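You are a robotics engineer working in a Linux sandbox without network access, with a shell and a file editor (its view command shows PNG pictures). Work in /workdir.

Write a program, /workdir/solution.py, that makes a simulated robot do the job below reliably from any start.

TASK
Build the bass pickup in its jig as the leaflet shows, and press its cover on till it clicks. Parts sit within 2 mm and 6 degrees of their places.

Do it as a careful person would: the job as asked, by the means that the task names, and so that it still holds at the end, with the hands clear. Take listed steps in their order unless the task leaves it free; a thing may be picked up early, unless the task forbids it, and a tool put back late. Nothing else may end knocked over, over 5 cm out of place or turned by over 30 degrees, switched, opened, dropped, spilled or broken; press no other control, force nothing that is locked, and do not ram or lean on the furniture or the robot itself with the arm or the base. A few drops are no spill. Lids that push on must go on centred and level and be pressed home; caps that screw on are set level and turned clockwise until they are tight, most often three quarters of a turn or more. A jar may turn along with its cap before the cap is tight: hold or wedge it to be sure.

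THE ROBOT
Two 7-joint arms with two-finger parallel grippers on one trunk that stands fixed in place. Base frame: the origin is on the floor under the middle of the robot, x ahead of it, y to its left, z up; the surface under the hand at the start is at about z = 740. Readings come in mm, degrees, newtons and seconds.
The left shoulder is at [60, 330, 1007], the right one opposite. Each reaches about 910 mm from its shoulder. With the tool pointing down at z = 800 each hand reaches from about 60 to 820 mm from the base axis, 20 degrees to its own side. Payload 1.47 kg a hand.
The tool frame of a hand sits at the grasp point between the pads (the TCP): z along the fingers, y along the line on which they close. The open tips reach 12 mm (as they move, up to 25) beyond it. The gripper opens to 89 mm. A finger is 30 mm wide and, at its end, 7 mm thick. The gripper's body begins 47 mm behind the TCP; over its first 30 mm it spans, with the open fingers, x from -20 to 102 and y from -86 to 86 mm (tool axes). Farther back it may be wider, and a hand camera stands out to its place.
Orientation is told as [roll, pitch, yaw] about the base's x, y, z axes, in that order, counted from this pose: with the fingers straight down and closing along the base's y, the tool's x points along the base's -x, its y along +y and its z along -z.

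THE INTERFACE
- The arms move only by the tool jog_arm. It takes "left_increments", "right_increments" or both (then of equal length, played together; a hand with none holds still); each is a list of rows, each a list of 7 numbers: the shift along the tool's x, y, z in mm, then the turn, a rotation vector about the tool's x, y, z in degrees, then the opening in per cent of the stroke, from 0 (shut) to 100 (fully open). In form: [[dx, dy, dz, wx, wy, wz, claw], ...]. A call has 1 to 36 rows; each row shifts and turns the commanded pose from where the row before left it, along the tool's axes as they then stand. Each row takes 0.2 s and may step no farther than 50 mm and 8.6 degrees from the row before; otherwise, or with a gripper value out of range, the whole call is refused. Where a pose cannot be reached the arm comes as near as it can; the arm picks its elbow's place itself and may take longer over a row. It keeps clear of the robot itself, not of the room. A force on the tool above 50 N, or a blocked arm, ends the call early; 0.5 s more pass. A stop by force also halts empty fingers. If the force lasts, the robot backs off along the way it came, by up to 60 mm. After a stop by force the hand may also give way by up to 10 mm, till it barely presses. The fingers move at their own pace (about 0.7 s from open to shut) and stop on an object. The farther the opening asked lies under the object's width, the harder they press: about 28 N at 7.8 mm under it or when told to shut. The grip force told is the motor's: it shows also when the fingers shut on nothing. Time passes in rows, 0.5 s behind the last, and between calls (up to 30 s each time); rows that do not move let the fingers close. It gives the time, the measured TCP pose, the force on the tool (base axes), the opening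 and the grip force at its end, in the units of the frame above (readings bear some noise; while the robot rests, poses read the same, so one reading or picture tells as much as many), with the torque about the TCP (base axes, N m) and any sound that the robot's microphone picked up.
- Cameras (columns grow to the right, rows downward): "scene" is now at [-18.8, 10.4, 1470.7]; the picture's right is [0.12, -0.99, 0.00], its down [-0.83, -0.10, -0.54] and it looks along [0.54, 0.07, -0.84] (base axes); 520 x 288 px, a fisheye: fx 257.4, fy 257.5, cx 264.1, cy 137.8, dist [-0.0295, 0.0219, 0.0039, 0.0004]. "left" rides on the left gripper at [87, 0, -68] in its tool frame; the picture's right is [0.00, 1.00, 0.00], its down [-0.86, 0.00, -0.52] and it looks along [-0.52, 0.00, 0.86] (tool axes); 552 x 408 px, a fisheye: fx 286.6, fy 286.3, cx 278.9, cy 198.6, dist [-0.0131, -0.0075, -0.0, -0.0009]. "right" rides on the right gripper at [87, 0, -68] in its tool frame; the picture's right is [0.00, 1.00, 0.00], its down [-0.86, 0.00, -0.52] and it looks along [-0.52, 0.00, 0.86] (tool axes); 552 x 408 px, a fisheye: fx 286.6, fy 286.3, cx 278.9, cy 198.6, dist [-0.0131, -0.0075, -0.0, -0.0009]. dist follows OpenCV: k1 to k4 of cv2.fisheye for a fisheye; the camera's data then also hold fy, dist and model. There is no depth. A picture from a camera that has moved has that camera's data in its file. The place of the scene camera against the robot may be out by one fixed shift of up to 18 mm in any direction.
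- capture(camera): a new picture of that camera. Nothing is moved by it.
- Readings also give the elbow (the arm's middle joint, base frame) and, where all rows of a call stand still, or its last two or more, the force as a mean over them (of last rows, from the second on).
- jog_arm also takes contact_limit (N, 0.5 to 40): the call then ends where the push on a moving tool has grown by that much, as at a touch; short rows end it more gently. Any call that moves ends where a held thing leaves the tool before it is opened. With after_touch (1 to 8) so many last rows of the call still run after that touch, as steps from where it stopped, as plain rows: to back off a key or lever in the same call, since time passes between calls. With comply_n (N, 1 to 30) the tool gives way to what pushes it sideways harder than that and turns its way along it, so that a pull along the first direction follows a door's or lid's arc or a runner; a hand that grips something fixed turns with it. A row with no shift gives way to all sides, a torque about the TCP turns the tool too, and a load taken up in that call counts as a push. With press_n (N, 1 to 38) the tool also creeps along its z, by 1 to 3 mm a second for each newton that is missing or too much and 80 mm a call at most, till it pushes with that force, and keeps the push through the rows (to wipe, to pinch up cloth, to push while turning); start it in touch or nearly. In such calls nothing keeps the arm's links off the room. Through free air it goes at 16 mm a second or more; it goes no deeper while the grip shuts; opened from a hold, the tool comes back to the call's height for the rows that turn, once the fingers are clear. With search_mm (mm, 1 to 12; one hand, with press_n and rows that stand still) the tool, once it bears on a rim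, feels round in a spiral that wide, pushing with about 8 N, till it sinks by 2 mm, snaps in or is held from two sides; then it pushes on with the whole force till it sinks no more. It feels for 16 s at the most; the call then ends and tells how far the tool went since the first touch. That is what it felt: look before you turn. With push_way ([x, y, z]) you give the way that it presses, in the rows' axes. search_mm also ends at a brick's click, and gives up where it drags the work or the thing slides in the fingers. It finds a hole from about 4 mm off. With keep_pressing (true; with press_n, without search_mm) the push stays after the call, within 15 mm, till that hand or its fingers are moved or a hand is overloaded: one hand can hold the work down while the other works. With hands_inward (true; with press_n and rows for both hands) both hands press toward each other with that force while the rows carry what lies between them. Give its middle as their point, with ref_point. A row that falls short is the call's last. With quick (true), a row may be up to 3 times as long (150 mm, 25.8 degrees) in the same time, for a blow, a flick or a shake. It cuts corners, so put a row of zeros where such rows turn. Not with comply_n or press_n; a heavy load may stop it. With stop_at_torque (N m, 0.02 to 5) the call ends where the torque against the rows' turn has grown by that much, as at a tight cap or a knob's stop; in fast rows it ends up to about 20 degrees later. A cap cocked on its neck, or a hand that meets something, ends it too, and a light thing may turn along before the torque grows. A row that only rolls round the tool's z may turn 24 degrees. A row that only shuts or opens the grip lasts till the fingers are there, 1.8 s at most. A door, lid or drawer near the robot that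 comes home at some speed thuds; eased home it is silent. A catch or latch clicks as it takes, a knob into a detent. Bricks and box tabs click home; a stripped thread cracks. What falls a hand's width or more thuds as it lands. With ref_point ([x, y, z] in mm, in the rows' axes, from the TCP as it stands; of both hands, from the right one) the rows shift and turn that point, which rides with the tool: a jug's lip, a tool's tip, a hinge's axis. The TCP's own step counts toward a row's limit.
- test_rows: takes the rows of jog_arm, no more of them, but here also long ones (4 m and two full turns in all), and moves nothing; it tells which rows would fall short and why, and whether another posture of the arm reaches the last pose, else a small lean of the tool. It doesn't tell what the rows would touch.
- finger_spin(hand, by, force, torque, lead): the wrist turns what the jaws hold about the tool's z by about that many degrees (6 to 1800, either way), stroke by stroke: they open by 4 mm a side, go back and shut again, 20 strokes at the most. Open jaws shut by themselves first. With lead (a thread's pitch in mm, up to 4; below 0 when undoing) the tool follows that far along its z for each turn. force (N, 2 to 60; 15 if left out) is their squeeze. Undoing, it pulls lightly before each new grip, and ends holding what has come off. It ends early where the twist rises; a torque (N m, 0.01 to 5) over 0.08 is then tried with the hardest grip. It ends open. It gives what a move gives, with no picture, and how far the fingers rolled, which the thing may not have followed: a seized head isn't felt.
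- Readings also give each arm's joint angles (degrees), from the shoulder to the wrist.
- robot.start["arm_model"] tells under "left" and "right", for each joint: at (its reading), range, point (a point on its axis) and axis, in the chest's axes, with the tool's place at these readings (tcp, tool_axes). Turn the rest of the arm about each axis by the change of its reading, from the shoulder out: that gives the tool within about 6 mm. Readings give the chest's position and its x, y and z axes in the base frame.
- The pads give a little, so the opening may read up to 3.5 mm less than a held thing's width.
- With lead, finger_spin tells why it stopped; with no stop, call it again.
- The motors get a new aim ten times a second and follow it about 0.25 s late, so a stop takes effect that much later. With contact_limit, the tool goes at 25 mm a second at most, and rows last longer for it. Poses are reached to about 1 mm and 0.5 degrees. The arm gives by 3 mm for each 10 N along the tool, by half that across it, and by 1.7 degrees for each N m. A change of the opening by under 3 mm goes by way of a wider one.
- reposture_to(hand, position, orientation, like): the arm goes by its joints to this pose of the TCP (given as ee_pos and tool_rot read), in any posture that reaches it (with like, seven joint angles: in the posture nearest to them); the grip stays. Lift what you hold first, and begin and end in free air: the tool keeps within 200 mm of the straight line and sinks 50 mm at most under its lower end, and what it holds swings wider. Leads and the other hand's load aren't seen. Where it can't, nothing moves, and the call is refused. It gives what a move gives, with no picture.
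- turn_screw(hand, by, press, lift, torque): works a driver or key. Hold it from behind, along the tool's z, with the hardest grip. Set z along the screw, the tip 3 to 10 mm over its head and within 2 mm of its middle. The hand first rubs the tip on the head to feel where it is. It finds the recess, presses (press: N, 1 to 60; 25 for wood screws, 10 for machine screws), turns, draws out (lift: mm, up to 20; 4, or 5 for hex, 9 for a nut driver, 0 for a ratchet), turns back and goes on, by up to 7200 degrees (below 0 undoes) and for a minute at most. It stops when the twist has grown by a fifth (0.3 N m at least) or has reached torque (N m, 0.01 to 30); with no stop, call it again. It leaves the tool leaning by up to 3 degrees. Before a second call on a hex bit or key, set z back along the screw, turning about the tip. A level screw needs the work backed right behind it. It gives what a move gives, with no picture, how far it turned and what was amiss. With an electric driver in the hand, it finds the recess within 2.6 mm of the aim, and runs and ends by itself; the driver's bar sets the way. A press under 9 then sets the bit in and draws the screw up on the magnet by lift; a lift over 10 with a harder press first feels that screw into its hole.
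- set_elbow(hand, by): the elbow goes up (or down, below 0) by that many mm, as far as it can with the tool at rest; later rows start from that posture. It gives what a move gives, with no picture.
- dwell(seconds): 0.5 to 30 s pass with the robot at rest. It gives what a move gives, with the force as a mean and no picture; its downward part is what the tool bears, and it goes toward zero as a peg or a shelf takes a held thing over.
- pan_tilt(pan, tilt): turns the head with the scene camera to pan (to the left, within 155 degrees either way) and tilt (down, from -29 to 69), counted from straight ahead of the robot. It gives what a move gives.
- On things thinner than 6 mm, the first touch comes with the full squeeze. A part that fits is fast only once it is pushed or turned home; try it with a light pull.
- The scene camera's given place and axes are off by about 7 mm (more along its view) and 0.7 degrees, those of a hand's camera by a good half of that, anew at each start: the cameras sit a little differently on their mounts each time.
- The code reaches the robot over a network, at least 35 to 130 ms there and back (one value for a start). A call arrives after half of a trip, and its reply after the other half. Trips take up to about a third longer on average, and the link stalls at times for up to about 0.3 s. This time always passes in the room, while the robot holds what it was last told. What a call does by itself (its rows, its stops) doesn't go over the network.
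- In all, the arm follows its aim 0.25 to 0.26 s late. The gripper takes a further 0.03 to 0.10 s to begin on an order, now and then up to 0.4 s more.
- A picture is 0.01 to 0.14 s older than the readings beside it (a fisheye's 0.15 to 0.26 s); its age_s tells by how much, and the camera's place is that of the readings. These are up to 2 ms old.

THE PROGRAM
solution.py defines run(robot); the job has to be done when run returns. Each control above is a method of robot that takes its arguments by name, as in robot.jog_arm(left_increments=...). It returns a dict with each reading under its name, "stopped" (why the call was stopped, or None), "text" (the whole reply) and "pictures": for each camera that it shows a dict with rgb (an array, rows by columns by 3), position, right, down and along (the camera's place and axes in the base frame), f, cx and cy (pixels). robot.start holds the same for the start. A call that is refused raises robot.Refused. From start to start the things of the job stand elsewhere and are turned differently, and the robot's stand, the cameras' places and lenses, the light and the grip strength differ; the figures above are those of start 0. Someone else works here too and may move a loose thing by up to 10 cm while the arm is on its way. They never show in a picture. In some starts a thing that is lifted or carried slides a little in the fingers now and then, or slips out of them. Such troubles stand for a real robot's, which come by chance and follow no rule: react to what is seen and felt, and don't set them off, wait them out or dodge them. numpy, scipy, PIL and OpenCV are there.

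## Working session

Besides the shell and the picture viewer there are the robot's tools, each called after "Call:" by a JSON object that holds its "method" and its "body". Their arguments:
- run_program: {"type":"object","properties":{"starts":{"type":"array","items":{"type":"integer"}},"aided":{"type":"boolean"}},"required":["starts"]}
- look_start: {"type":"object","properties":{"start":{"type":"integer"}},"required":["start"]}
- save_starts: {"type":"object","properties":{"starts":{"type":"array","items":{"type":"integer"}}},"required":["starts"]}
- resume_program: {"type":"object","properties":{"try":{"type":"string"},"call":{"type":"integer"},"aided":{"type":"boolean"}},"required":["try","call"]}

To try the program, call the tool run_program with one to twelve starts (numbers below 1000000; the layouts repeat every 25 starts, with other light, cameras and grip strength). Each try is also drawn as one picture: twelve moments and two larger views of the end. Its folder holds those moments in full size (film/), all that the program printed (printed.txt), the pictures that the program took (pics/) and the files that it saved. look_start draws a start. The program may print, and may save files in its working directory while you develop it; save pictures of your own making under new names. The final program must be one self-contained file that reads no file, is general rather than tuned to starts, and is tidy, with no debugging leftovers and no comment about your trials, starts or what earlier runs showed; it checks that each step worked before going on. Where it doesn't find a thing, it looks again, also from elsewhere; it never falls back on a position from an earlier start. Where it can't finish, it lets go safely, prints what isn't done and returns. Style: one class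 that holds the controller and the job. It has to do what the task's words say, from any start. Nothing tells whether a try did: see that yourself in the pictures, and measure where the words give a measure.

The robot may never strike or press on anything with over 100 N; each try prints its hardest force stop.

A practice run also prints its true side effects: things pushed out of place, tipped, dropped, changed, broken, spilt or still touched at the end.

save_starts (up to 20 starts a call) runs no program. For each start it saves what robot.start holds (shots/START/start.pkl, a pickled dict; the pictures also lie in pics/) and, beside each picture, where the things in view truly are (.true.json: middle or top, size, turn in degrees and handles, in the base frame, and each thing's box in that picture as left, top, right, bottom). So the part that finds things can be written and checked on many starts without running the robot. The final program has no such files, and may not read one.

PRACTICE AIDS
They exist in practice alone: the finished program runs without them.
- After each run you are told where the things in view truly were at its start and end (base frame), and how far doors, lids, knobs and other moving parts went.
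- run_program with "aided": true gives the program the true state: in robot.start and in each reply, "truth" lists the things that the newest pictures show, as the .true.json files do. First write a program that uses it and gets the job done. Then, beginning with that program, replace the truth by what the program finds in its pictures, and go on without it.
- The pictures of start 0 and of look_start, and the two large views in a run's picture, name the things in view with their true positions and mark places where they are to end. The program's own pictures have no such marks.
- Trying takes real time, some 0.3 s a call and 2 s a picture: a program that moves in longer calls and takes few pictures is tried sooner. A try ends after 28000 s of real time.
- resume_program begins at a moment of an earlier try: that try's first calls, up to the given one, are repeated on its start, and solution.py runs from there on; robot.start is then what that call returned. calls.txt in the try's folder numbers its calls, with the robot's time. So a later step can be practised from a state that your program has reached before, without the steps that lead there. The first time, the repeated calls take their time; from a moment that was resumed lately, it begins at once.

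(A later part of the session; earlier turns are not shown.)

```bash
cd /workdir; cat src/e_plan.py
```

```text
    # ------------------------------------------------------------------ knowing the table

    def table(self, hand):
        return self.jig[hand][2, 3] - JIG_FLOOR

    def viewpoint(self, hand, spot, turn=0., lean=12.):
        """The tool pose that puts the camera at spot, leaning outward as far as the reach demands."""
        bearing = heading(np.subtract(spot, SHOULDER[hand]))
        for outward in range(0, 41, 5):
            pose = frame(yaw=bearing, pitch=-outward) @ tool((0, 0, 0), 180 + turn, lean)
            pose = shifted(pose, spot - (pose @ self.mount[hand])[:3, 3])
            pose = raised(pose, max(0, TABLE + 80 - pose[2, 3]))
            if self.in_reach(hand, pose):
                return pose

    def look_from(self, hand, spots):
        views = []
        for spot in spots:
            pose = self.viewpoint(hand, *spot)
            if pose is not None:
                self.travel(hand, self.drawn_in(hand, pose), STROKE)
                views.append(self.look(hand))
        return views

    def look_round(self, place, hand=None):
        """Close views of a place from all round."""
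        hand = hand or min(HANDS, key=lambda hand: norm(place[:3, 3] - SHOULDER[hand]))
        radial = frame((*place[:2, 3], TABLE + JIG_FLOOR + 10), heading(place[:3, 3] - SHOULDER[hand]))
        return self.look_from(hand, [(apply(radial, spot), turn, lean) for spot, turn, lean in ROUND_VIEWS])

    def find_jig(self):
        """Finds the jig, and calibrates both hand cameras on it."""
        for hand, x, y in (("left", 660, 40), ("right", 660, -120), ("left", 660, 220), ("left", 520, 40)):
            views = self.look_from(hand, [((x, y, TABLE + 280),)])
            found = self.find(views, "jig", 1, [], TABLE + JIG_FLOOR)
            if found:
                break
        else:
            raise Setback("the jig is not to be seen")
        rough, jigs = found[0].pose, {}
        for hand in (hand, HANDS[hand == "left"]):
            radial = frame(rough[:3, 3], heading(rough[:3, 3] - SHOULDER[hand]))
            views = self.look_from(hand, [(apply(radial, spot), turn, lean) for spot, turn, lean in JIG_VIEWS])
            rough, match = self.fit(views, SHAPES["jig"].edges, rough, (10, 10, 5, .05, .05, 3),
                                    (24, 16, 12, 8, 5, 3, 2, 1.5, 1.5), calibrate=True)
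            if match < .6:
                raise Setback("the jig does not show clearly")
            jigs[hand] = rough
        self.jig = jigs

    def survey(self):
        """Looks over the table and notes all that stands on it; once more from elsewhere if a part is missing."""
        wanted, views = sorted(kind for kind, _ in self.todo), []
        rounds = {"left": ((-110, 90), (-110, 280), (70, 280), (70, 90)),
                  "right": ((-110, -70), (-110, -260), (70, -260), (70, -70))}
        for dx, dy in ((0, 0), (-60, 75)):
            for hand in sorted(HANDS, key=self.parked.get):
                spots = [self.jig[hand][:3, 3] + (x + dx, y + dy * np.sign(y), 240) for x, y in rounds[hand]]
                views += self.look_from(hand, [(spot, 0, lean) for spot, lean in zip(spots, (12, 12, 25, 25))])
            self.things, self.surveyed = self.identify(views, wanted), views
            if wanted == sorted(item.kind for item in self.things if item.kind in PARTS):
                break
        kind = self.todo[0][0]
        if self.tries > 1:            # a part that has given trouble may not stand as it seems to
            self.things = [item for item in self.things if item.kind != kind or apart(item.pose, self.lost) > 6]
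        if sum(item.kind == kind for item in self.things) < wanted.count(kind):
            self.things += self.find_stray(kind)

    def find_stray(self, kind):
        """Seeks from close by a part that does not stand on the table: where it was lost, then wherever it may be."""
        def matches(views, count):
            found = [entry for form in PARTS if kind in form for entry in self.search(views, form, others, count)]
            return sorted(found, key=lambda entry: -entry[0])

        def places():
            if self.lost[2, 3] > 0:
                yield self.lost
            yield from (item.pose for _, item in matches(self.surveyed, 2))

        others, visited, best = self.standing(), [], (.45 if kind == "pole" or self.tries > 3 else .55, None)
        aside = self.chance.uniform(-20, 20, 3) * (self.tries > 2)
        for place in places():
            if len(visited) < 5 and all(apart(place, other) > 30 for other in visited):
                visited.append(place)
                best = max([best] + matches(self.look_round(shifted(place, aside)), 4), key=first)
                if best[0] > .72:
                    break
        return [self.settled(best[1], others)] if best[1] else []

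    def settled(self, item, others):
        """A part that seems to lie level, set exactly on what bears it."""
        points, bottom, table = points_of(others), item.pose[2, 3], self.table("left")
        support = points[(beside(item, points) < 0) & (points[:, 2] < bottom + 3), 2].max(initial=table)
        doubt = 3 if support == table or item.kind == "fallen pole" else 1.8 * (item.kind != "baseplate")
        if abs(bottom - support) < doubt and tilt(item.pose) < 4:
            item.pose = raised(level(item.pose), support - bottom)
        return item

    def identify(self, views, wanted):
        table, things = self.table("left"), [thing("jig", self.jig["left"])]
        for kind in ("holder", "cover", "baseplate", "rest", "coil", "pole", "bar"):
            count = wanted.count(kind) if kind in PARTS else 1
            for rest in [item for item in things if item.kind == "rest" and kind == "bar" and count]:
                bars = self.find(views, kind, 1, [], table + 14, rest)
                things, count = things + bars, count - len(bars)
            if count:
                things += self.find(views, kind, count, things, table)
        return things + self.find(views, "leaflet", 1, [], table)

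    def still_there(self, view, item):
        """Corrects a thing's pose from a new view, if it is still about where it was."""
        for edges in LOOKS[item.kind]:
            pose, match = self.fit([view], edges, item.pose, STANDING)
            if match > (.45 if item.astray else .65):
                item.pose = raised(pose, (item.pose[2, 3] - pose[2, 3]) / 2)
                return True
        return self.has_colour(view, item) if "pole" in item.kind else item.astray and self.looks_like(view, item)

    # ------------------------------------------------------------------ planning

    def standing(self):
        """All the things, and the seated parts too."""
        return self.things + [thing(item.kind, self.jig["left"] @ item.pose) for item in self.built]

    def obstacles(self, item, things=None):
        """The points of the other things that the gripper could meet at a thing."""
        points = points_of([other for other in things or self.standing() if other is not item])
        high = points[:, 2] > item.pose[2, 3] + 40
        return points[norm(points[:, :2] - item.pose[:2, 3], axis=1) < np.where(high, 230, 125)]

    def lowest(self, pose, opening):
        """The height of the fingers' lowest corner."""
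        corners = list(product((-13, 13), (-opening / 2 - 5, opening / 2 + 5), [fingertip(opening)]))
        return apply(pose, corners)[:, 2].min()

    def clearance(self, pose, opening, obstacles):
        """The least gap between the gripper (pads, their ribs, body) and the obstacles."""
        x, y, z = apply(inv(pose), obstacles).T
        gap, tip = opening / 2, fingertip(max(opening - 6, 0))
        boxes = (0, 15, gap + 7, tip), (0, 8.5, gap + 14, tip - 6.5), (31, 81, max(gap + 46, 62), -42)
        return min(np.max([abs(x - middle) - length, abs(y) - width, z - end], 0).min(initial=99)
                   for middle, length, width, end in boxes)

    def stance(self, hand, poses, opening, obstacles, reach=REACH):
        """Of some tool poses, the cost and the pose of the easiest and safest; the cost is inf if none will do."""
        best = np.inf, None
        for cost, pose in sorted((((self.wrist_turn(hand, pose) / 90) ** 2, pose) for pose in poses), key=first):
            if cost + 1.5 < best[0] and self.in_reach(hand, pose, reach) and self.table(hand) < min(
                    self.lowest(pose, opening) + 1.5, apply(pose, GRIPPER_BODY)[:, 2].min() - 8):
                gap = self.clearance(pose, opening, obstacles)
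                if gap > .9:
                    best = min(best, (cost + 12 / min(gap, 8), pose), key=first)
        return best

    def grips(self, kind):
        """The ways to hold a part, best first: their cost, and the part's pose in the tool's frame.

        After setbacks, chance has a say, so that a grip that fails is not tried over and over.
        """
        part, grips = PARTS[kind], [(-50, RIGHTING)] * (kind == "fallen pole")
        for tips, lean, shift, yaw in product(part.tips, part.leans, part.shifts, part.across):
            length, width = SHAPES[kind].size[:2][::-1 if yaw else 1]
            cost = tips - part.tips[0] + lean / 6 + 3 * (shift / max(part.shifts)) ** 2 + abs(shift) / 10
            along, edge = 0, shift + lean / 16
            if lean and length > 60:  # only the lower corners of the pads hold it
                along, edge, cost = 7 - shift, 13, cost + 6 + lean / 6
            if abs(shift) < length / 2 + 11.5:
                pose = frame(yaw=yaw) @ tool((along, 0, tips), 0, lean) @ frame((edge, 0, -fingertip(width)))
                grips.append((cost + 6 * (width > 60) + 3 * max(self.tries - 2, 0) * self.chance.random(), inv(pose)))
        return sorted(grips, key=first)

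    def stance_at(self, hand, item, held, obstacles, margin=6.):
        """The cost and the tool pose of taking a part, or of putting it down."""
        poses = [item.pose @ turn @ inv(held) for turn in PARTS[item.kind].turns]
        return self.stance(hand, poses, grip_width(item.kind, held) + margin, obstacles)

    def seating(self, hand, kind, seat, held, spare=1.):
        """The cost of seating a held part, with some height and reach to spare, and the part's pose then."""
        part, width, jig = PARTS[kind], SHAPES[kind].size[1], self.jig[hand]
        sunk = raised(seat, part.caught - seat[2, 3])
        if grip_width(kind, held) > width or self.lowest(sunk @ inv(held), width) < max(part.floor, 2.5) + spare:
            return np.inf, None
        poses = [jig @ raised(sunk, 3) @ turn @ inv(held) for turn in part.turns if tilt(held) < 36]
        obstacles = self.obstacles(thing(kind, jig @ sunk), [item for item in self.things if not item.astray])
        cost, pose = self.stance(hand, poses, width + 6, obstacles, REACH - 3 * spare)
        return cost, None if pose is None else raised(pose @ held, seat[2, 3] - part.caught - 3)

    def plan(self, item, seat, most=np.inf):
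        """The best way to take a part, or None. It is direct if the same grip serves to seat it, or to stand it up.

        The fingers meet a part squarely, or else they level it or turn it as they shut.
        """
        best, obstacles, upright = None, self.obstacles(item), level(unrolled(item))
        targets = [(0, item.pose), (6, upright)] if tilt(item.pose) > 6 else [(0, item.pose)]
        if item.kind == "fallen pole":
            targets += [(abs(skew) / 2, item.pose @ frame(yaw=skew)) for skew in (-8, 8, -17, 17)]
        for (cost, held), hand, (awry, target) in product(self.grips(item.kind), HANDS, targets):
            if most < cost + awry + 3 or (awry and held is RIGHTING):
                continue
            span = 2 * abs(apply(held @ inv(target) @ item.pose, SHAPES[item.kind].corners)[:, 1]).max()
            margin = 6 + max(span - grip_width(item.kind, held), 0)
            taking, pose = self.stance_at(hand, thing(item.kind, target), held, obstacles, margin)
            if pose is not None:
                held = inv(pose) @ unrolled(item) if target is upright else held
                seating = 0 if "fallen" in item.kind else self.seating(hand, item.kind, seat, held)[0]
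                total = cost + awry + taking + min(seating, 50) + self.parked[hand]
                if total < most:
                    best = Record(item=item, hand=hand, held=held, pose=pose, margin=margin, cost=total,
                                  direct=held is RIGHTING if "fallen" in item.kind else seating < np.inf)
                    most = total
        return best

    def room(self, item, others):
        """The gap between a level thing and the nearest of some others' points."""
        heights = others[:, 2] - item.pose[2, 3]
        return beside(item, others[(heights > 2.5) & (heights < 40)]).min(initial=99)

    def bare(self, item):
        """Whether the last survey showed nothing but table where a thing would stand."""
        views = self.showing(self.surveyed, item.pose)
        points = apply(item.pose, SHAPES[item.kind].corners[::2] + np.sign(SHAPES[item.kind].corners[::2]) * 8)
        return bool(views) and (self.warmth(views[0], np.vstack([points, item.pose[:3, 3]])) < .45).all()
```

```bash
cd /workdir; cat src/f_job.py
```

```text
    # ------------------------------------------------------------------ handling

    def come_over(self, hand, item, pose, opening):
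        """Brings the tool over a pose at a thing, looking on the way whether that is still there."""
        def corrected(pose):
            before = item.pose
            if not self.still_there(self.look(hand), item):
                raise Setback(f"the {item.kind} is no longer where it was")
            return level(item.pose) @ inv(level(before)) @ pose

        top = max(self.table(hand) + 32, corners_of(item)[:, 2].max() + 7)
        self.lost = item.pose
        self.travel(hand, lifted(pose, TRAVEL_Z - pose[2, 3]), STROKE)
        pose = corrected(pose)
        self.set_fingers(hand, opening)
        self.travel(hand, lifted(pose, top - self.lowest(pose, opening)))
        return corrected(pose)

    def take(self, plan):
        """Grips a part and lifts it."""
        item, hand, width = plan.item, plan.hand, grip_width(plan.item.kind, plan.held)
        grasp = self.come_over(hand, item, plan.pose, width + plan.margin)
        if self.clearance(grasp, width + plan.margin, self.obstacles(item)) < 0:
            raise Setback(f"there is no room for the fingers at the {item.kind}")
        self.go(hand, lifted(grasp, self.aim[hand][2, 3] - grasp[2, 3] - 4), step=3)
        touched = self.feel(hand, grasp, step=1.5)
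        short = self.pose(hand)[2, 3] - grasp[2, 3]
        if touched or short > .8 and self.feel(hand, raised(grasp, -.7 * short)):
            if self.pose(hand)[2, 3] > grasp[2, 3] + (2.5 if item.astray else 1.2):
                raise Setback(f"the fingers met something beside the {item.kind}")
            self.move(hand, raised(self.aim[hand], .5), rest=0)
        self.set_fingers(hand, 0)
        if not width - 4.5 < self.opening(hand) < width + 1.5:
            self.set_fingers(hand, max(width, self.opening(hand)) + 6)
            raise Setback(f"the fingers missed the {item.kind}")
        held = inv(self.pose(hand)) @ grasp @ plan.held
        held[1, 3] = plan.held[1, 3]
        self.things = [other for other in self.things if other is not item]
        self.load = Record(kind=item.kind, hand=hand, pose=held, origin=self.pose(hand) @ held)
        self.go(hand, raised(self.aim[hand], 6), step=2, rest=0)

    def see_load(self):
        """Looks how the part lies in the fingers, where it can slide and swivel between the pads."""
        load, view = self.load, self.look(self.load.hand)
        pinch, expected = frame((0, 0, fingertip(self.opening(load.hand)) - 3)), view.tool @ load.pose
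        if load.kind == "pole":
            guesses, spread = [raised(expected, -dz) for dz in (0, 3, 6)], (1, 1, 1.2, 1, 1, .5)
        else:
            guesses = [view.tool @ pinch @ frame((x, 0, z), pitch=swivel) @ inv(pinch) @ load.pose
                       for x, z, swivel in product((0, -4, 4, -8, 8), (0, 3, 6), (0, -7, 7, -15, 15))]
            spread = 1.5, .3, .8, 1, 3, .5
        best = 0, None
        for guess in guesses:
            pose, match = self.fit([view], HELD[load.kind], guess, spread)
            if match > best[0] + .1:
                best = match, pose
            if match > .65:
                break
        match, pose = best
        if match < .5:
            raise Setback(f"the {load.kind} does not show in the fingers")
        if load.kind == "pole":
            # Its distance from the camera does not show, so a larger shift is taken for a slide downward.
            ray = pose[:3, 3] - self.camera(view)[:3, 3]
            ray /= norm(ray[:2])
            away = (pose - expected)[:2, 3] @ ray[:2]
            pose = shifted(pose, ray * (np.clip(away, -.6, .6) - away))
        load.pose = inv(view.tool) @ pose

    def let_go(self):
        hand, width = self.load.hand, grip_width(self.load.kind, self.load.pose)
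        self.set_fingers(hand, width + 6)
        self.load = None
        self.go(hand, lifted(self.aim[hand], 12), step=3, rest=0)

    def free_spot(self, seat, rest):
        """Where the held part may go on the table, rest telling how it meets it: the thing and the tool pose there.

        It must have room, and lie so that it can go on from there; failing that it goes back where it was.
        """
        load, hand, others = self.load, self.load.hand, points_of(self.things)
        spots = sorted(product(*map(range, *WORK_AREA, (20, 15))),
                       key=lambda spot: 2 * abs(spot[0] + 125) + abs(self.jig[hand][1, 3] + spot[1]))
        yaws = [0] if load.kind == "pole" else (90, 45, 135, 0, 180, 68, 112, 22, 158)
        for (gap, most), (x, y), yaw in product(((35, 12), (25, 12), (12, 20), (7, 50))[load.kind not in ON_EDGE:],
                                                spots, yaws):
            item = thing(load.kind, frame(self.jig[hand][:3, 3] + (x, y, -JIG_FLOOR), yaw), "fallen" in load.kind)
            if self.room(item, others) > gap and self.bare(item):
                pose = self.stance_at(hand, thing(item.kind, item.pose @ rest), load.pose, self.obstacles(item))[1]
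                plan = pose is not None and self.plan(item, seat, most)
                if plan and (plan.direct or load.kind in ON_EDGE):
                    return item, pose
        return thing(load.kind, load.origin, True), load.origin @ inv(load.pose)

    def put_down(self, seat):
        """Sets the held part on the table. One that stood on its edge is set down aslant, so that it sinks flat."""
        load, hand = self.load, self.load.hand
        aslant = load.kind in ON_EDGE and grip_width(load.kind, load.pose) < 60
        item, pose = self.free_spot(seat, ASLANT if aslant else np.eye(4))
        self.travel(hand, lifted(pose, 14))
        if self.feel(hand, lifted(pose, -5), 2):
            self.move(hand, raised(self.aim[hand], .3), rest=0)
        self.let_go()
        if "fallen" in load.kind:
            self.survey()
        else:
            self.things.append(item)

    def finger_on(self, item, goals):
        """The hand and the tool pose that slide a part, under the shut fingers, through some level poses, or None."""
        model, options = SHAPES[item.kind], []
        ways = [(pose - item.pose)[:3, 3] * (1, 1, 0) for pose in (item.pose, *goals)]
        others = [other for other in self.standing() if other is not item]
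        obstacles = np.vstack([apply(item.pose, model.solid[model.solid[:, 2] > model.face + 5])] + [
            self.obstacles(thing(item.kind, shifted(item.pose, way)), others) - way for way in ways])
        asides = [aside for aside in (0, -5, 5, -8.5, 8.5) if abs(aside) < model.size[1] / 2 + 3.5]
        for lean, along, aside, hand in product((0, 10, 20, 28, 40, 50), (0, -.2, .2), asides, HANDS):
            cost = lean / 5 + abs(aside) ** 2 / 25 + 20 * abs(along)
            if all(cost + 1.5 < option[0] for option in options):
                spot, tip = (along * model.size[0], aside, 2), frame((13 * (lean > 0), 0, -fingertip(0)))
                poses = [level(face_of(item)) @ tool(spot, turn, lean) @ tip for turn in range(0, 360, 15)]
                poses = [pose for pose in poses if all(self.in_reach(hand, shifted(pose, way)) for way in ways[::-2])]
                stance, pose = self.stance(hand, poses, 0, obstacles)
                options.append((cost + stance, hand, pose))
        _, hand, pose = min(options, key=first)
        return None if pose is None else (hand, pose)

    def slide(self, item, goals):
        """Slides a part through some level poses, or as far along them as a hand can. Returns that hand."""
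        while not (finger := self.finger_on(item, goals)):
            goals = goals[:len(goals) // 2]
            if not goals:
                raise Setback(f"the {item.kind} is out of the fingers' reach")
        hand, pose = finger
        pose = self.come_over(hand, item, pose, 0)
        self.go(hand, raised(pose, 3 + tilt(item.pose) / 3), step=3)
        self.feel(hand, raised(pose, -9), 2)
        touch = inv(level(item.pose)) @ self.aim[hand]
        self.move(hand, rest=3, press_n=5)
        touch[2, 3] = self.aim[hand][2, 3] - item.pose[2, 3]
        self.move(hand, *[raised(goal, item.pose[2, 3] - goal[2, 3]) @ touch for goal in goals], step=2, press_n=5)
        self.rise(hand)
        return hand

    def way_out(self, item, seat):
        """The poses through which a part that cannot be gripped is best slid to where it can."""
        flat = raised(level(item.pose), max(corners_of(item)[:, 2].min(), self.table("left")) - item.pose[2, 3])
        others, start = points_of([other for other in self.standing() if other is not item]), item.pose
        least = min(self.room(thing(item.kind, flat), others), 4) - .5
        low, high = WORK_AREA + (self.jig["left"] - flat)[:2, 3]
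        stride, limit = (5, 16) if "pole" in item.kind else (10, 70)
        queue, seen, best = [(0, np.inf, [(0, 0)])], set(), (np.inf, [])
        while queue and queue[0][0] < limit:
            effort, before, path = heappop(queue)
            spot, item.pose = path[-1], shifted(flat, (*path[-1], 0))
            if spot in seen or not ((low.clip(max=0) <= spot) & (spot <= high.clip(min=0))).all():
                continue
            seen.add(spot)
            gap = self.room(item, others)
            if gap > least:
                plan = self.plan(item, seat, best[0] - effort)
                cost = plan.cost if plan else np.inf
                if effort + max(cost, before) < best[0]:          # the finger goes a step farther than the part must
                    best, limit = (effort + max(cost, before), path), min(limit, effort + 8)
                for x, y in product((-1, 0, 1), repeat=2):
                    toil = np.hypot(x, y) * (.7 + 5 / np.clip(gap, 2, 20) + self.chance.random() * (self.tries > 3))
                    heappush(queue, (effort + toil, cost, path + [(spot[0] + stride * x, spot[1] + stride * y)]))
        item.pose = start
        return [shifted(flat, (*spot, 0)) for spot in best[1][1:]]

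    def drag(self, item, seat):
        goals = self.way_out(item, seat)
        if not goals:
            raise Setback(f"the {item.kind} cannot be slid to where it can be gripped")
        self.slide(item, goals[:10])
        self.survey()

    # ------------------------------------------------------------------ assembling

    def seat_of(self, kind, place):
        """A part's seat in the jig's frame, going by where the parts under it lie."""
        if kind == "pole":
            coil = level(min(self.built[2:4], key=lambda coil: abs(coil.pose[1, 3] - place[1])).pose)
            return frame((*apply(coil, (place[0], 0, 0))[:2], place[2]))
        if self.built:
            plate = level(self.built[0].pose)
            return raised(plate, -plate[2, 3]) @ frame(place)
        return frame(place)

    def off_seat(self, item, seat):
        """How far a part's corners are beside their places, and over them; its pose is in the jig's frame."""
        corners = np.zeros((1, 3)) if item.kind == "pole" else SHAPES[item.kind].corners[::2]
        off = min((apply(inv(seat) @ item.pose @ frame(yaw=turn), corners) - corners for turn in (0, 180)), key=norm)
        return abs(off[:, :2]).max(), off[:, 2].max()

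    def over_wood(self, hand, pose):
        """Shifts a tool pose so that the foot of the held pole shows against the jig's bare margin."""
        jig = self.jig[hand]
        eye, foot = (apply(inv(jig) @ pose, point) for point in (self.mount[hand][:3, 3], self.load.pose[:3, 3]))
        behind = foot + (foot - eye) * (3 - foot[2]) / (foot - eye)[2]
        spot = (63 * np.sign(apply(inv(jig), SHOULDER[hand])[0]), -8, 3)
        return self.drawn_in(hand, shifted(pose, jig[:3, :3] @ (spot - behind)))

    def insert(self, seat):
        """Lowers the held part into its seat, feeling round for the way in, and lets it go."""
        load, hand, kind = self.load, self.load.hand, self.load.kind
        part, jig, width = PARTS[kind], self.jig[hand], SHAPES[kind].size[1]
        goal = self.seating(hand, kind, seat, load.pose, -.8)[1]
        if goal is not None:
            hover = raised(goal, part.entry + 10 - seat[2, 3]) @ inv(load.pose)
            self.travel(hand, self.over_wood(hand, raised(hover, 2)) if kind == "pole" else hover)
            self.see_load()
        if self.seating(hand, kind, seat, load.pose, -.8)[1] is None:
            raise Setback(f"the {kind} cannot be seated as it is held")
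        pose = goal @ inv(load.pose)
        self.go(hand, raised(pose, part.entry + 10 - seat[2, 3]), step=15)
        end = max(-1, jig[2, 3] + part.floor - self.lowest(pose, width))
        height, reached = part.entry + 3 - seat[2, 3], {}
        for spot in FEELING + [None]:
            enough, spot = (part.sunk, spot) if spot else (part.caught, min(reached, key=reached.get))
            aside = shifted(pose, jig[:3, :3] @ (*spot, 0))
            self.go(hand, raised(aside, height), step=2)
            touched = self.feel(hand, raised(aside, end))
            reached[spot] = (self.pose(hand) @ load.pose)[2, 3] - jig[2, 3]
            if touched:
                self.move(hand, raised(self.aim[hand], .5 if reached[spot] < enough else 3), step=1.5, rest=0)
            if reached[spot] < enough or not touched:
                return self.let_go()
            height = max(reached.values()) + 3 - seat[2, 3]
        raise Setback(f"the {kind} does not go into its seat")

    def push_home(self, item, seat):
        """Slides a part that has fallen on its seat, or beside it, the rest of the way."""
        goal = self.jig["left"] @ seat
        turn = wrap(heading(item.pose[:3, 0]) - heading(goal[:3, 0]) + 90) < 0
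        goal = frame(goal[:3, 3], heading(item.pose[:3, 0])) if item.kind == "pole" else goal @ frame(yaw=180 * turn)
        hand = self.slide(item, [goal @ wiggle for wiggle in WIGGLE])
        self.things = [other for other in self.things if other is not item]
        return hand

    def inspect(self, hand, kind, seat):
        """Looks, if need be from several sides, whether a part is seated; returns its pose in the jig's frame."""
        jig = self.jig[hand]
        spread = {"pole": (.3, .3, 3, .1, .1, .1), "bar": (2, 2, .1, .1, .1, 2)}.get(kind, (2,) * 6)
        self.rise(hand, jig[2, 3] + 65)
        self.set_fingers(hand, STROKE)
        for again in (False, True):
            views = self.look_round(jig @ seat, hand) if again else [self.look(hand)]
            pose, match = self.fit(views, SEATED[kind], jig @ seat, spread)
            item = thing(kind, inv(jig) @ pose)
            aside, over = self.off_seat(item, seat)
            shows = kind != "bar" or self.looks_like(views[0], thing(kind, pose))
            if shows and match > .45 and aside < 2.5 and over < (2.2 if kind == "pole" else 1.7):
                return item
        raise Setback(f"the {kind} does not sit in its seat")

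    def press_cover(self):
        """Presses on the cover to both sides of the poles, with rising force, till it clicks."""
        top, options = level(face_of(self.built[-1])), []
        for (hand, jig), lean in product(self.jig.items(), (0, 10, 20, 30)):
            tip = frame((13 * (lean > 0), 0, -fingertip(36)))
            poses = [jig @ top @ tool((0, 0, 0), turn, lean) @ tip for turn in (0, 180)]
            cost, pose = self.stance(hand, poses, 36, self.obstacles(thing("cover", jig), self.things))
            options.append((cost + lean + self.parked[hand], hand, pose))
        _, hand, pose = min(options, key=first)
        self.travel(hand, raised(pose, 6), 36)
        self.feel(hand, raised(pose, -3))
        for force in (6, 12, 20, 30):
            self.move(hand, rest=6, press_n=force, push_way=(-pose[2, :3]).tolist())
            if self.clicked():
                break
        self.rise(hand)
        if not self.clicked():
            raise Setback("the cover does not click")

    def clicked(self):
        return "snap" in self.heard or "click" in self.heard

    # ------------------------------------------------------------------ the job

    def choose(self, items, seat):
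        """The plan for the part that is the easiest to take, or None."""
        best = None
        for plan in filter(None, (self.plan(item, seat) for item in sorted(items, key=lambda item: item.pose[0, 3]))):
            best = plan if not best or plan.cost < best.cost else best
            if best.cost < 9:
                break
        return best

    def step(self):
        """Brings the next part into its seat, or at least to a better place on the table."""
        kind = self.todo[0][0]
        items = [item for item in self.things if kind in item.kind]
        items = [item for item in items if item.astray] or items
        if not items:
            raise Setback(f"the {kind} is not to be seen")
        steps, aside, over = [step for step in self.todo if step[0] == kind], np.inf, np.inf
        if items[0].astray and items[0].kind == kind:
            fallen = thing(kind, inv(self.jig["left"]) @ items[0].pose)
            steps.sort(key=lambda step: self.off_seat(fallen, self.seat_of(*step)))
            aside, over = self.off_seat(fallen, self.seat_of(*steps[0]))
        seat = self.seat_of(*steps[0])
        plan = self.choose(items, seat)
        if (aside < 2.5 and over < 2.2) or (aside < 25 and not plan and kind not in ("coil", "pole")):
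            hand = self.push_home(items[0], seat)
        elif not plan:
            return self.drag(items[0], seat)
        else:
            self.take(plan)
            if plan.held is RIGHTING:
                self.load.kind, self.load.pose = "pole", self.load.pose @ UPRIGHT
                self.park(plan.hand)
                self.put_down(seat)
                self.park(plan.hand)
                return self.survey()
            if not plan.direct:
                return self.put_down(seat)
            hand, self.heard = plan.hand, ""
            self.insert(seat)
            if kind == "bar":         # the fingers do not fit into its channel, so it may have caught on an end
                hand = self.push_home(thing(kind, self.jig["left"] @ seat, astray=True), seat)
        if kind == "bar":             # pushing it shifts the baseplate in its pocket
            self.built[0] = self.inspect(hand, "baseplate", np.eye(4))
        self.built.append(self.inspect(hand, kind, self.seat_of(*steps[0])))
        self.todo.remove(steps[0])
        self.tries = 0

    def free_hands(self):
        """Takes both arms aside, and puts down what is still held."""
        if self.load:
            hand = self.load.hand
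            self.set_fingers(hand, 0)
            self.park(hand)
            if self.load:
                self.put_down(self.seat_of(*self.todo[0]))
        for hand in HANDS:
            self.park(hand)

    def build(self):
        """Works through the leaflet, looking over the table anew after each setback. Tells whether all is done."""
        known = False
        while self.tries < PATIENCE:
            self.tries += 1
            try:
                if not known:
                    self.free_hands()
                if not self.jig:
                    self.find_jig()
                if not self.todo:
                    self.press_cover()
                    return True
                if not known:
                    self.survey()
                    known = True
                self.step()
            except Exception as trouble:
                print("Setback:", trouble)
                known = False
        return False

    def run(self):
        done = self.build()
        for _ in range(3):
            with suppress(Exception):
                self.free_hands()
        if done:
            print("The pickup is built and its cover has clicked.")
        else:
            print("Not done:", *[f"seating the {kind}," for kind, _ in self.todo], "pressing the cover home.")
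```

```bash
cd /workdir; cat src/a_head.py src/b_shapes.py src/c_init.py
```

```text
"""Builds the bass pickup in its jig: baseplate, ferrite bar, two coils, eight poles, cover.

Lengths are in mm and angles in degrees. A pose is a 4 x 4 matrix. A part's own frame has its origin
in the middle of its underside, x along its length and z up; the jig's lies in the floor of its pocket.
"""
from contextlib import suppress
from heapq import heappop, heappush
from itertools import islice, product
from operator import itemgetter
from types import SimpleNamespace as Record

import cv2
import numpy as np
from numpy.linalg import inv, norm
from scipy.ndimage import gaussian_filter1d
from scipy.spatial.transform import Rotation

HANDS = ("left", "right")
SHOULDER = {"left": np.array([60., 330., 1007.]), "right": np.array([60., -330., 1007.])}
PARK = {"left": (380, 420, 1000), "right": (380, -420, 1000)}
PARK_JOINTS = (-16, -27, 0, 137, 0, 70, -16)
TABLE = 740.
TRAVEL_Z = 855.                       # the TCP crosses the table no lower than this
REACH = 640.                          # from the shoulder to the wrist
STROKE = 88.5
STANDING = (4, 4, .4, .1, .1, 3)      # how well a standing thing's rough pose is known
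GRIPPER_BODY = list(product((-20, 102), (-86, 86), [-47]))
BENCH = 500.                          # the work lies no farther than this to either side of the jig
WORK_AREA = np.array([(-180, -285), (120, 285)])      # round the jig: parts are moved about within it
# Views from all round a place: the camera's spot (x away from the shoulder), the tool's turn and its lean.
ROUND_VIEWS = [((25, 75, 135), 65, 0), ((-45, 10, 165), 80, 30), ((25, -75, 135), -65, 0), ((70, 0, 135), 0, 0)]
JIG_VIEWS = [((30, 0, 210), 0, 5), ROUND_VIEWS[0], ((-40, 0, 170), 0, 35), *ROUND_VIEWS[2:]]
PATIENCE = 12                         # tries at one part
SCATTER = np.diag([.5] * 3 + [np.radians(.2)] * 3) ** 2       # of the tool about its commanded pose
first = itemgetter(0)
Setback = RuntimeError                # a step did not work out: the hands are freed and it is begun anew


def frame(xyz=(0, 0, 0), yaw=0., pitch=0., roll=0.):
    pose = np.eye(4)
    if yaw or pitch or roll:
        pose[:3, :3] = Rotation.from_euler("xyz", [roll, pitch, yaw], degrees=True).as_matrix()
    pose[:3, 3] = xyz
    return pose


def tool(xyz, yaw, lean=0., roll=0.):
    """Tool pose as the readings tell it; a positive lean tips the fingers toward the camera's side."""
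    return frame(xyz, yaw, lean, roll) @ np.diag([-1., 1., -1., 1.])


def twist(v):
    """The pose of a shift and a rotation vector (radians)."""
    pose = np.eye(4)
    pose[:3, :3] = Rotation.from_rotvec(v[3:]).as_matrix()
    pose[:3, 3] = v[:3]
    return pose


def untwist(pose):
    return np.r_[pose[:3, 3], Rotation.from_matrix(pose[:3, :3]).as_rotvec()]


def shifted(pose, by):
    return frame(by) @ pose


def raised(pose, dz):
    return shifted(pose, (0, 0, dz))


def lifted(pose, dz):
    """A tool pose, raised by dz along the planes of its pads."""
    up = np.cross(np.cross(pose[:3, 1], (0, 0, 1)), pose[:3, 1])
    return shifted(pose, up * dz / up[2])


def apply(pose, points):
    return np.asarray(points) @ pose[:3, :3].T + pose[:3, 3]


def heading(v):
    return np.degrees(np.arctan2(v[1], v[0]))


def wrap(angle, period=360.):
    return (angle + period / 2) % period - period / 2


def level(pose):
    return frame(pose[:3, 3], heading(pose[:3, 0]))


def apart(a, b):
    """Level distance between two poses."""
    return norm(a[:2, 3] - b[:2, 3])


def tilt(pose):
    return np.degrees(np.arccos(np.clip(abs(pose[2, 2]), 0, 1)))


def passes(eye, points, box):
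    """Which rays to some points (in the eye's frame) pass a box, given by two corners."""
    a, b = ((corner - eye[:3, 3]) / (points @ eye[:3, :3].T + 1e-9) for corner in np.array(box))
    return np.minimum(a, b).max(-1) > np.minimum(np.maximum(a, b).min(-1), .99)


def fingertip(opening):
    """How far the fingertips reach beyond the TCP at an opening."""
    return np.sqrt(55 ** 2 - (opening / 2 - 9) ** 2) - 29.9
# An edge model has a row for each edge point: place, normal, tangent, the change of colour along the
# normal (brighter, bluer, less grey), and the range of the cosine between normal and viewer in which it shows.
ALWAYS, NEVER, OUTLINE, FLANK, NEAR, FRONT = (-2, 2), (0, 0), (-2, -.02), (-.13, .13), (-.02, 2), (.35, 2)
BRIGHTER, BLUER, TINTED = np.eye(3)
OFF_BAR = BRIGHTER + .6 * TINTED
COLOUR_AXES = np.array([[.35, .45, .2], [-1, 0, 1]])
POLE_GRID = [(x, y) for y in (11.5, -11.5) for x in (-28.5, -9.5, 9.5, 28.5)]


def line(a, b, normal, colour, shows=ALWAYS, spacing=2.5):
    length = norm(np.subtract(b, a))
    points = np.linspace(a, b, int(length / spacing) + 2)
    return np.c_[points, np.tile(np.r_[normal, np.subtract(b, a) / length, colour, shows], (len(points), 1))]


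def rectangle(length, width, z, colour, shows=ALWAYS, x=0., y=0., corner=2.):
    a, b = length / 2, width / 2
    return np.vstack([side for s in (-1, 1) for side in (
        line((x + corner - a, y + s * b, z), (x + a - corner, y + s * b, z), (0, s, 0), colour, shows),
        line((x + s * a, y + corner - b, z), (x + s * a, y + b - corner, z), (s, 0, 0), colour, shows, 1.5))])


def ring(x, y, z, radius, colour, shows=ALWAYS, count=16, arc=(0, 360)):
    angles = np.radians(np.interp(np.arange(count) + .5, (0, count), arc))
    normals = np.c_[np.cos(angles), np.sin(angles), 0 * angles]
    return np.c_[normals * radius + (x, y, z), normals, np.cross((0, 0, 1), normals),
                 np.tile(np.r_[colour, shows], (count, 1))]


def flanks(x, y, heights, radius, colour):
    edges = np.vstack([ring(x, y, z, radius, colour, FLANK, 24) for z in heights])
    edges[:, 6:9] = 0, 0, 1
    return edges


def shape(size, face, warmth, least, *edges, yaws=range(0, 180, 5), spread=STANDING):
    """A thing is sought at the given yaws by the edges at the height face, and must score at least least.

    warmth is how much warmer than the table's that face's colour is. Edges that never show mark obstacles.
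    """
    edges = np.vstack(edges)
    top = list(product(*[np.arange(5 - side / 2, side / 2 - 3, 5) for side in size[:2]], [face]))
    return Record(size=np.array(size), face=face, warmth=warmth, least=least, yaws=yaws, spread=spread,
                  corners=np.array(list(product((-.5, .5), (-.5, .5), (0, 1)))) * size,
                  solid=np.vstack([edges[:, :3], *top]), edges=edges[edges[:, -2] < edges[:, -1]])


COPPER, WOOD, CREAM, GREY = 2.4, 2.15, 1.3, .83
CIRCLE = ring(0, 0, 0, 1, BLUER, count=24)[:, :2]
POSTS = list(product((-38.5, 38.5), (-11.5, 11.5)))
SHAPES = {
    "jig": shape(
        (150, 100, 3), 3, None, .45,
        rectangle(93.7, 49.5, 3, BRIGHTER),
        rectangle(72.2, 14, 3.3, -.6 * BRIGHTER - .8 * BLUER, y=-43.3),
        rectangle(149.7, 99.7, 2.5, BLUER, OUTLINE, y=-6.1, corner=7),
        rectangle(150, 100, 3, BLUER, NEVER, y=-6), yaws=range(-132, -47, 4), spread=(12, 12, 5, 1, 1, 8)),
    "leaflet": shape(
        (420, 0, 265), 0, None, .2,
        line((-207, 0, 0), (207, 0, 0), (0, -1, 0), BLUER - BRIGHTER, spacing=5),
        *[line((s * 210, 1, 2), (s * 210, 38, 82), (s, 0, 0), BLUER - BRIGHTER) for s in (-1, 1)],
        *[line((-215, .46 * z - 6, z), (215, .46 * z - 6, z), (0, -1, 0), BLUER, NEVER, 12) for z in range(0, 270, 15)],
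        yaws=range(-120, -59, 2), spread=(16, 16, .4, .4, .4, 12)),
    "holder": shape((150, 76, 14), 14, WOOD, .55, rectangle(149.5, 75.5, 14, BLUER, OUTLINE, corner=5)),
    "rest": shape(
        (96, 44, 14), 4, WOOD, .65,
        rectangle(95.7, 43.7, 4.5, BLUER, OUTLINE, corner=4),
        *[rectangle(7, 30, 14, BLUER, NEVER, x=x) for x in (-21, 21)]),
    "baseplate": shape(
        (92, 48, 21), 5, GREY, .38,
        *[ring(x, y, 5, 5.45, BRIGHTER, count=13, arc=np.sign(y) * np.array((-55, 235))) for x, y in POLE_GRID],
        *[line((x - 4, s * 6.1, 5), (x + 4, s * 6.1, 5), (0, s, 0), BRIGHTER) for x in (-19, 0, 19) for s in (-1, 1)],
        *[line((s * 34.8, -4, 5), (s * 34.8, 4, 5), (s, 0, 0), BRIGHTER, spacing=1.2) for s in (-1, 1)],
        *[line((-41, s * 23.4, 7.7), (41, s * 23.4, 7.7), (0, s, 0), BLUER, OUTLINE) for s in (-1, 1)],
        *[line((s * 45.7, -16, 5), (s * 45.7, 16, 5), (s, 0, 0), BLUER, OUTLINE) for s in (-1, 1)],
        *[flanks(x, y, range(9, 19, 2), 2.1, BLUER) for x, y in POSTS],
        *[ring(x, y, 21, 1.5, BLUER, NEVER, 4) for x, y in POSTS], rectangle(92, 48, 8, BLUER, NEVER)),
    "bar": shape(
        (68, 11, 6), 6, GREY, .45,
        rectangle(68, 11.2, 6, OFF_BAR, OUTLINE, corner=1.5), rectangle(68, 11.2, .3, OFF_BAR, NEAR, corner=1.5)),
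    "fallen bar": shape(
        (68, 6, 11), 11, GREY, .45,
        rectangle(68, 6.2, 11, OFF_BAR, OUTLINE, corner=1), rectangle(68, 6.2, .3, OFF_BAR, NEAR, corner=1)),
    "fallen coil": shape(
        (86, 13, 22), 22, COPPER, .45,
        *[line((-31, s * 4.7, z), (31, s * 4.7, z), (0, s, 0), -BRIGHTER, shows)
          for s in (-1, 1) for z, shows in ((21, OUTLINE), (22, NEAR))],
        *[line((32 * np.sign(x) + 10 * x, -3, 11 + 10 * z), (32 * np.sign(x) + 10 * x, 3, 11 + 10 * z), (x, 0, z),
               .5 * BLUER, FLANK, 1.5) for x, z in CIRCLE],
        rectangle(86, 13, 20, BLUER, NEVER)),
    "coil": shape(
        (86, 22, 13), 13, GREY, .36,
        *[ring(x, 0, 13, 5.05, BRIGHTER) for x, _ in POLE_GRID[:4]],
        *[ring(x, 0, 13, 2.1, BRIGHTER, count=8) for x in (-38.5, 38.5)],
        *[line((-31, s * 11, 13), (31, s * 11, 13), (0, s, 0), .6 * (BLUER + BRIGHTER), OUTLINE) for s in (-1, 1)],
        *[ring(s * 32, 0, 13, 11, .6 * (BLUER + BRIGHTER), OUTLINE, 12, (-90 * s, 180 - 90 * s)) for s in (-1, 1)]),
    "pole": shape(
        (9.5, 9.5, 24), 24, GREY, .5,
        ring(0, 0, 23.8, 3.75, -BRIGHTER, count=24), ring(0, 0, 23.5, 4.75, BRIGHTER, NEVER),
        flanks(0, 0, range(3, 18, 3), 4.8, BRIGHTER), ring(0, 0, .8, 4.7, BRIGHTER, FRONT, 24), yaws=[0]),
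    "fallen pole": shape(
        (24, 9.5, 9.5), 7, GREY, .5,
        rectangle(23, 4.6, 7, -BRIGHTER, corner=1), rectangle(24, 9.5, 5, BLUER, NEVER, corner=0),
        rectangle(24, 2, 9.5, BLUER, NEVER, corner=0)),
    "cover": shape(
        (97, 53, 20), 20, CREAM, .5,
        *[ring(x, y, 20, 5.25, BRIGHTER) for x, y in POLE_GRID],
        rectangle(97, 53, 19.7, -BRIGHTER, OUTLINE, corner=6), rectangle(97, 53, 20, BRIGHTER, NEVER)),
}
# The edges that show away from the table: in the fingers, and in the jig.
HELD = {kind: model.edges[(model.edges[:, -1] > 0) | (model.edges[:, 10] <= 0)] for kind, model in SHAPES.items()}
SEATED = dict(HELD, pole=ring(0, 0, 23.8, 3.75, -BRIGHTER, count=24))
HELD["pole"] = np.vstack([ring(0, 0, .8, 4.7, BRIGHTER, FRONT, 48), flanks(0, 0, range(2, 5), 4.75, BRIGHTER)])
HELD["bar"] = np.vstack([
    line((s * 34, -4, z), (s * 34, 4, z), (s, 0, 0), colour, shows, .8) for s in (-1, 1)
    for z, colour, shows in ((6, BRIGHTER, OUTLINE), (6, -BRIGHTER, FRONT), (.3, BRIGHTER, FRONT))])
SEATED["bar"] = np.vstack([rectangle(68, 11.2, 6, OFF_BAR, OUTLINE, corner=1.5),
                           rectangle(69, 12, 3, BRIGHTER, NEAR, corner=1.5)])
# The ways that a part may look from close by: a pole's top may mirror the dark gripper and its foot may be hidden.
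LOOKS = {kind: [model.edges, SEATED[kind]] for kind, model in SHAPES.items()}
LOOKS["pole"].insert(1, np.vstack([ring(0, 0, 23.5, 4.4, BLUER, count=24), SHAPES["pole"].edges[24:]]))
LOOKS["fallen pole"] = [np.vstack(
    [line((-10, 4.6 * y, 4.75 + 4.6 * z), (10, 4.6 * y, 4.75 + 4.6 * z), (0, y, z), colour, FLANK) for y, z in CIRCLE]
    + [line((s * 11.8, -2.5, 8.7), (s * 11.8, 2.5, 8.7), (s, 0, 0), .6 * (TINTED - BRIGHTER), spacing=1.2)
       for s in (-1, 1)]) for colour in (TINTED, .4 * TINTED - BRIGHTER)]
# The outlines by which a part that may lie anyhow is sought: a fallen pole gleams, or is bright on a coil.
HINTS = {kind: [edges] for kind, edges in SEATED.items()}
HINTS["fallen pole"].append(rectangle(24, 9.5, 5, .4 * TINTED - BRIGHTER, corner=1))
# How well the rough pose of a part that may lie anyhow is known.
ASTRAY = {kind: (4, 4, 8, .1, .1, 6) if "fallen" in kind else (4, 4, 8, 6, 6, 4) for kind in SHAPES}
ASTRAY.update({"pole": (3, 3, 8, .1, .1, .1), "bar": (4, 4, 8, .1, 6, 4), "fallen pole": (4, 4, 8, .1, 6, 6)})


def handling(tips, entry=0, caught=0, sunk=0, floor=0, shifts=(0, 9, -9, 18, -18), leans=(0, 8, 15, 22, 30),
             across=(0,), turns=(0, 180)):
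    """The fingertips grip tips over a part's underside: shifted off its middle, leaning, and across it at a yaw.

    Coming down into the jig it may first touch at the height entry; under caught it can no longer stray,
    and under sunk it is surely in. The fingers go no lower than floor. After any of turns it is the same.
    """
    return Record(tips=tips, entry=entry, caught=caught, sunk=sunk, floor=floor, shifts=shifts, leans=leans,
                  across=across, turns=[frame(yaw=turn) for turn in turns])


PARTS = {
    "baseplate": handling((3.2, 4.5), 3, 2.3, 1.6),
    "bar": handling((1.7,), 5, 5, 4.2, shifts=(0, 9, -9, 14, -14, 20, -20), across=(0, 90)),
    "coil": handling((6, 8.5), 21, 18.5, 17.5),
    "pole": handling((15, 17), 21, 17.5, 15, 27, (0, 5, -5, 9, -9, 12, -12), (0, 10, 20, 28, 40, 50),
                     turns=range(0, 360, 15)),
    "cover": handling((7, 10), 26, 7.5, 6.3),
    "fallen bar": handling((6.5,), shifts=(0, 9, -9, 14, -14, 20, -20), across=(0, 90)),
    "fallen coil": handling((10, 15)),
    "fallen pole": handling((1.5, 2.8), shifts=(0, 6, -6, 11.5, -11.5, 14.5, -14.5, 19, -19), leans=(0, 12, 24, 38),
                            across=(0, 90)),
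}
# A fallen pole is gripped near one end with the fingers leaning far over, and is then swung upright.
RIGHTING = inv(tool((5, 0, .3), 0, 63) @ frame((15, 0, -fingertip(9.5))))
UPRIGHT = frame((-12, 0, 4.75), pitch=90)
ON_EDGE = ("fallen bar", "fallen coil")
ASLANT = frame((0, 0, 5), roll=38)
# The leaflet's order, with each part's seat over the pocket's floor.
STEPS = ([("baseplate", (0, 0, 0)), ("bar", (0, 0, 2)), ("coil", (0, 11.5, 8)), ("coil", (0, -11.5, 8))]
         + [("pole", (x, y, 2)) for x, y in POLE_GRID] + [("cover", (0, 0, 5))])
JIG_FLOOR = 19.                       # over the table
# Where, in turn, a part is tried round its seat.
FEELING = [(0, 0), (0, 0)] + [(r * x, .7 * r * y) for r in (1, 2)
                              for x, y in ((1, 0), (-1, 0), (0, 1), (0, -1), (1, 1), (-1, -1), (1, -1), (-1, 1))]
# A part that is slid home is moved about its seat like this.
WIGGLE = [frame((x, y, 0), yaw) for x, y, yaw in (
    (0, 0, 0), (2.5, 0, 0), (-2.5, 0, 0), (0, 2, 0), (0, -2, 0),
    (0, 0, 4), (0, 0, -4), (2, 1, 0), (-2, -1, 0), (0, 0, 0))]


def thing(kind, pose, astray=False):
    return Record(kind=kind, pose=pose, astray=astray)


def unrolled(item):
    """A part's pose once it is turned about its length till it is level across."""
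    middle = frame((0, 0, SHAPES[item.kind].face / 2))
    pose = item.pose @ middle
    return frame(pose[:3, 3], heading(pose[:3, 0]), -np.degrees(np.arcsin(pose[2, 0]))) @ inv(middle)


def grip_width(kind, held):
    return SHAPES[kind].size[np.argmax(abs(held[1, :3]))]


def corners_of(item):
    return apply(item.pose, SHAPES[item.kind].corners)


def points_of(things):
    return np.vstack([apply(item.pose, SHAPES[item.kind].solid) for item in things])


def face_of(item):
    """The middle of a thing's upper face."""
    return item.pose @ frame((0, 0, SHAPES[item.kind].face))


def body(item):
    """The middle of a thing's footprint, and its size."""
    return item.pose @ frame((0, -6 * (item.kind == "jig"), 0)), SHAPES[item.kind].size


def beside(item, points):
    """How far points lie outside a thing's footprint."""
    pose, size = body(item)
    return (abs(apply(inv(pose), points)[..., :2]) - size[:2] / 2).max(-1)


class PickupBuilder:
    def __init__(self, robot):
        self.robot = robot
        self.readings = dict(robot.start)
        self.heard = ""
        self.aim, self.doubt, self.mount = {}, {}, {}
        self.claw = {hand: 100. for hand in HANDS}
        self.parked = {hand: False for hand in HANDS}
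        self.jig = {}                 # as each arm reckons it
        self.things = []              # all that stands on the table
        self.todo = list(STEPS)
        self.built = []               # the seated parts, in the jig's frame
        self.load = None              # the part in the fingers: its kind, the hand, its pose in the tool's frame
        self.lost = np.eye(4)         # where a part was last reached for or held
        self.tries = 0                # at the present part
        self.chance = np.random.default_rng(0)
        self.surveyed = []            # the views of the last survey
        for hand in HANDS:
            self.forget_aim(hand, 1)
            picture = robot.start["pictures"][hand]
            camera, axes = frame(picture["position"]), np.c_[picture["right"], picture["down"], picture["along"]]
            camera[:3, :3] = Rotation.from_matrix(axes).as_matrix()
            self.mount[hand] = inv(self.pose(hand)) @ camera
```

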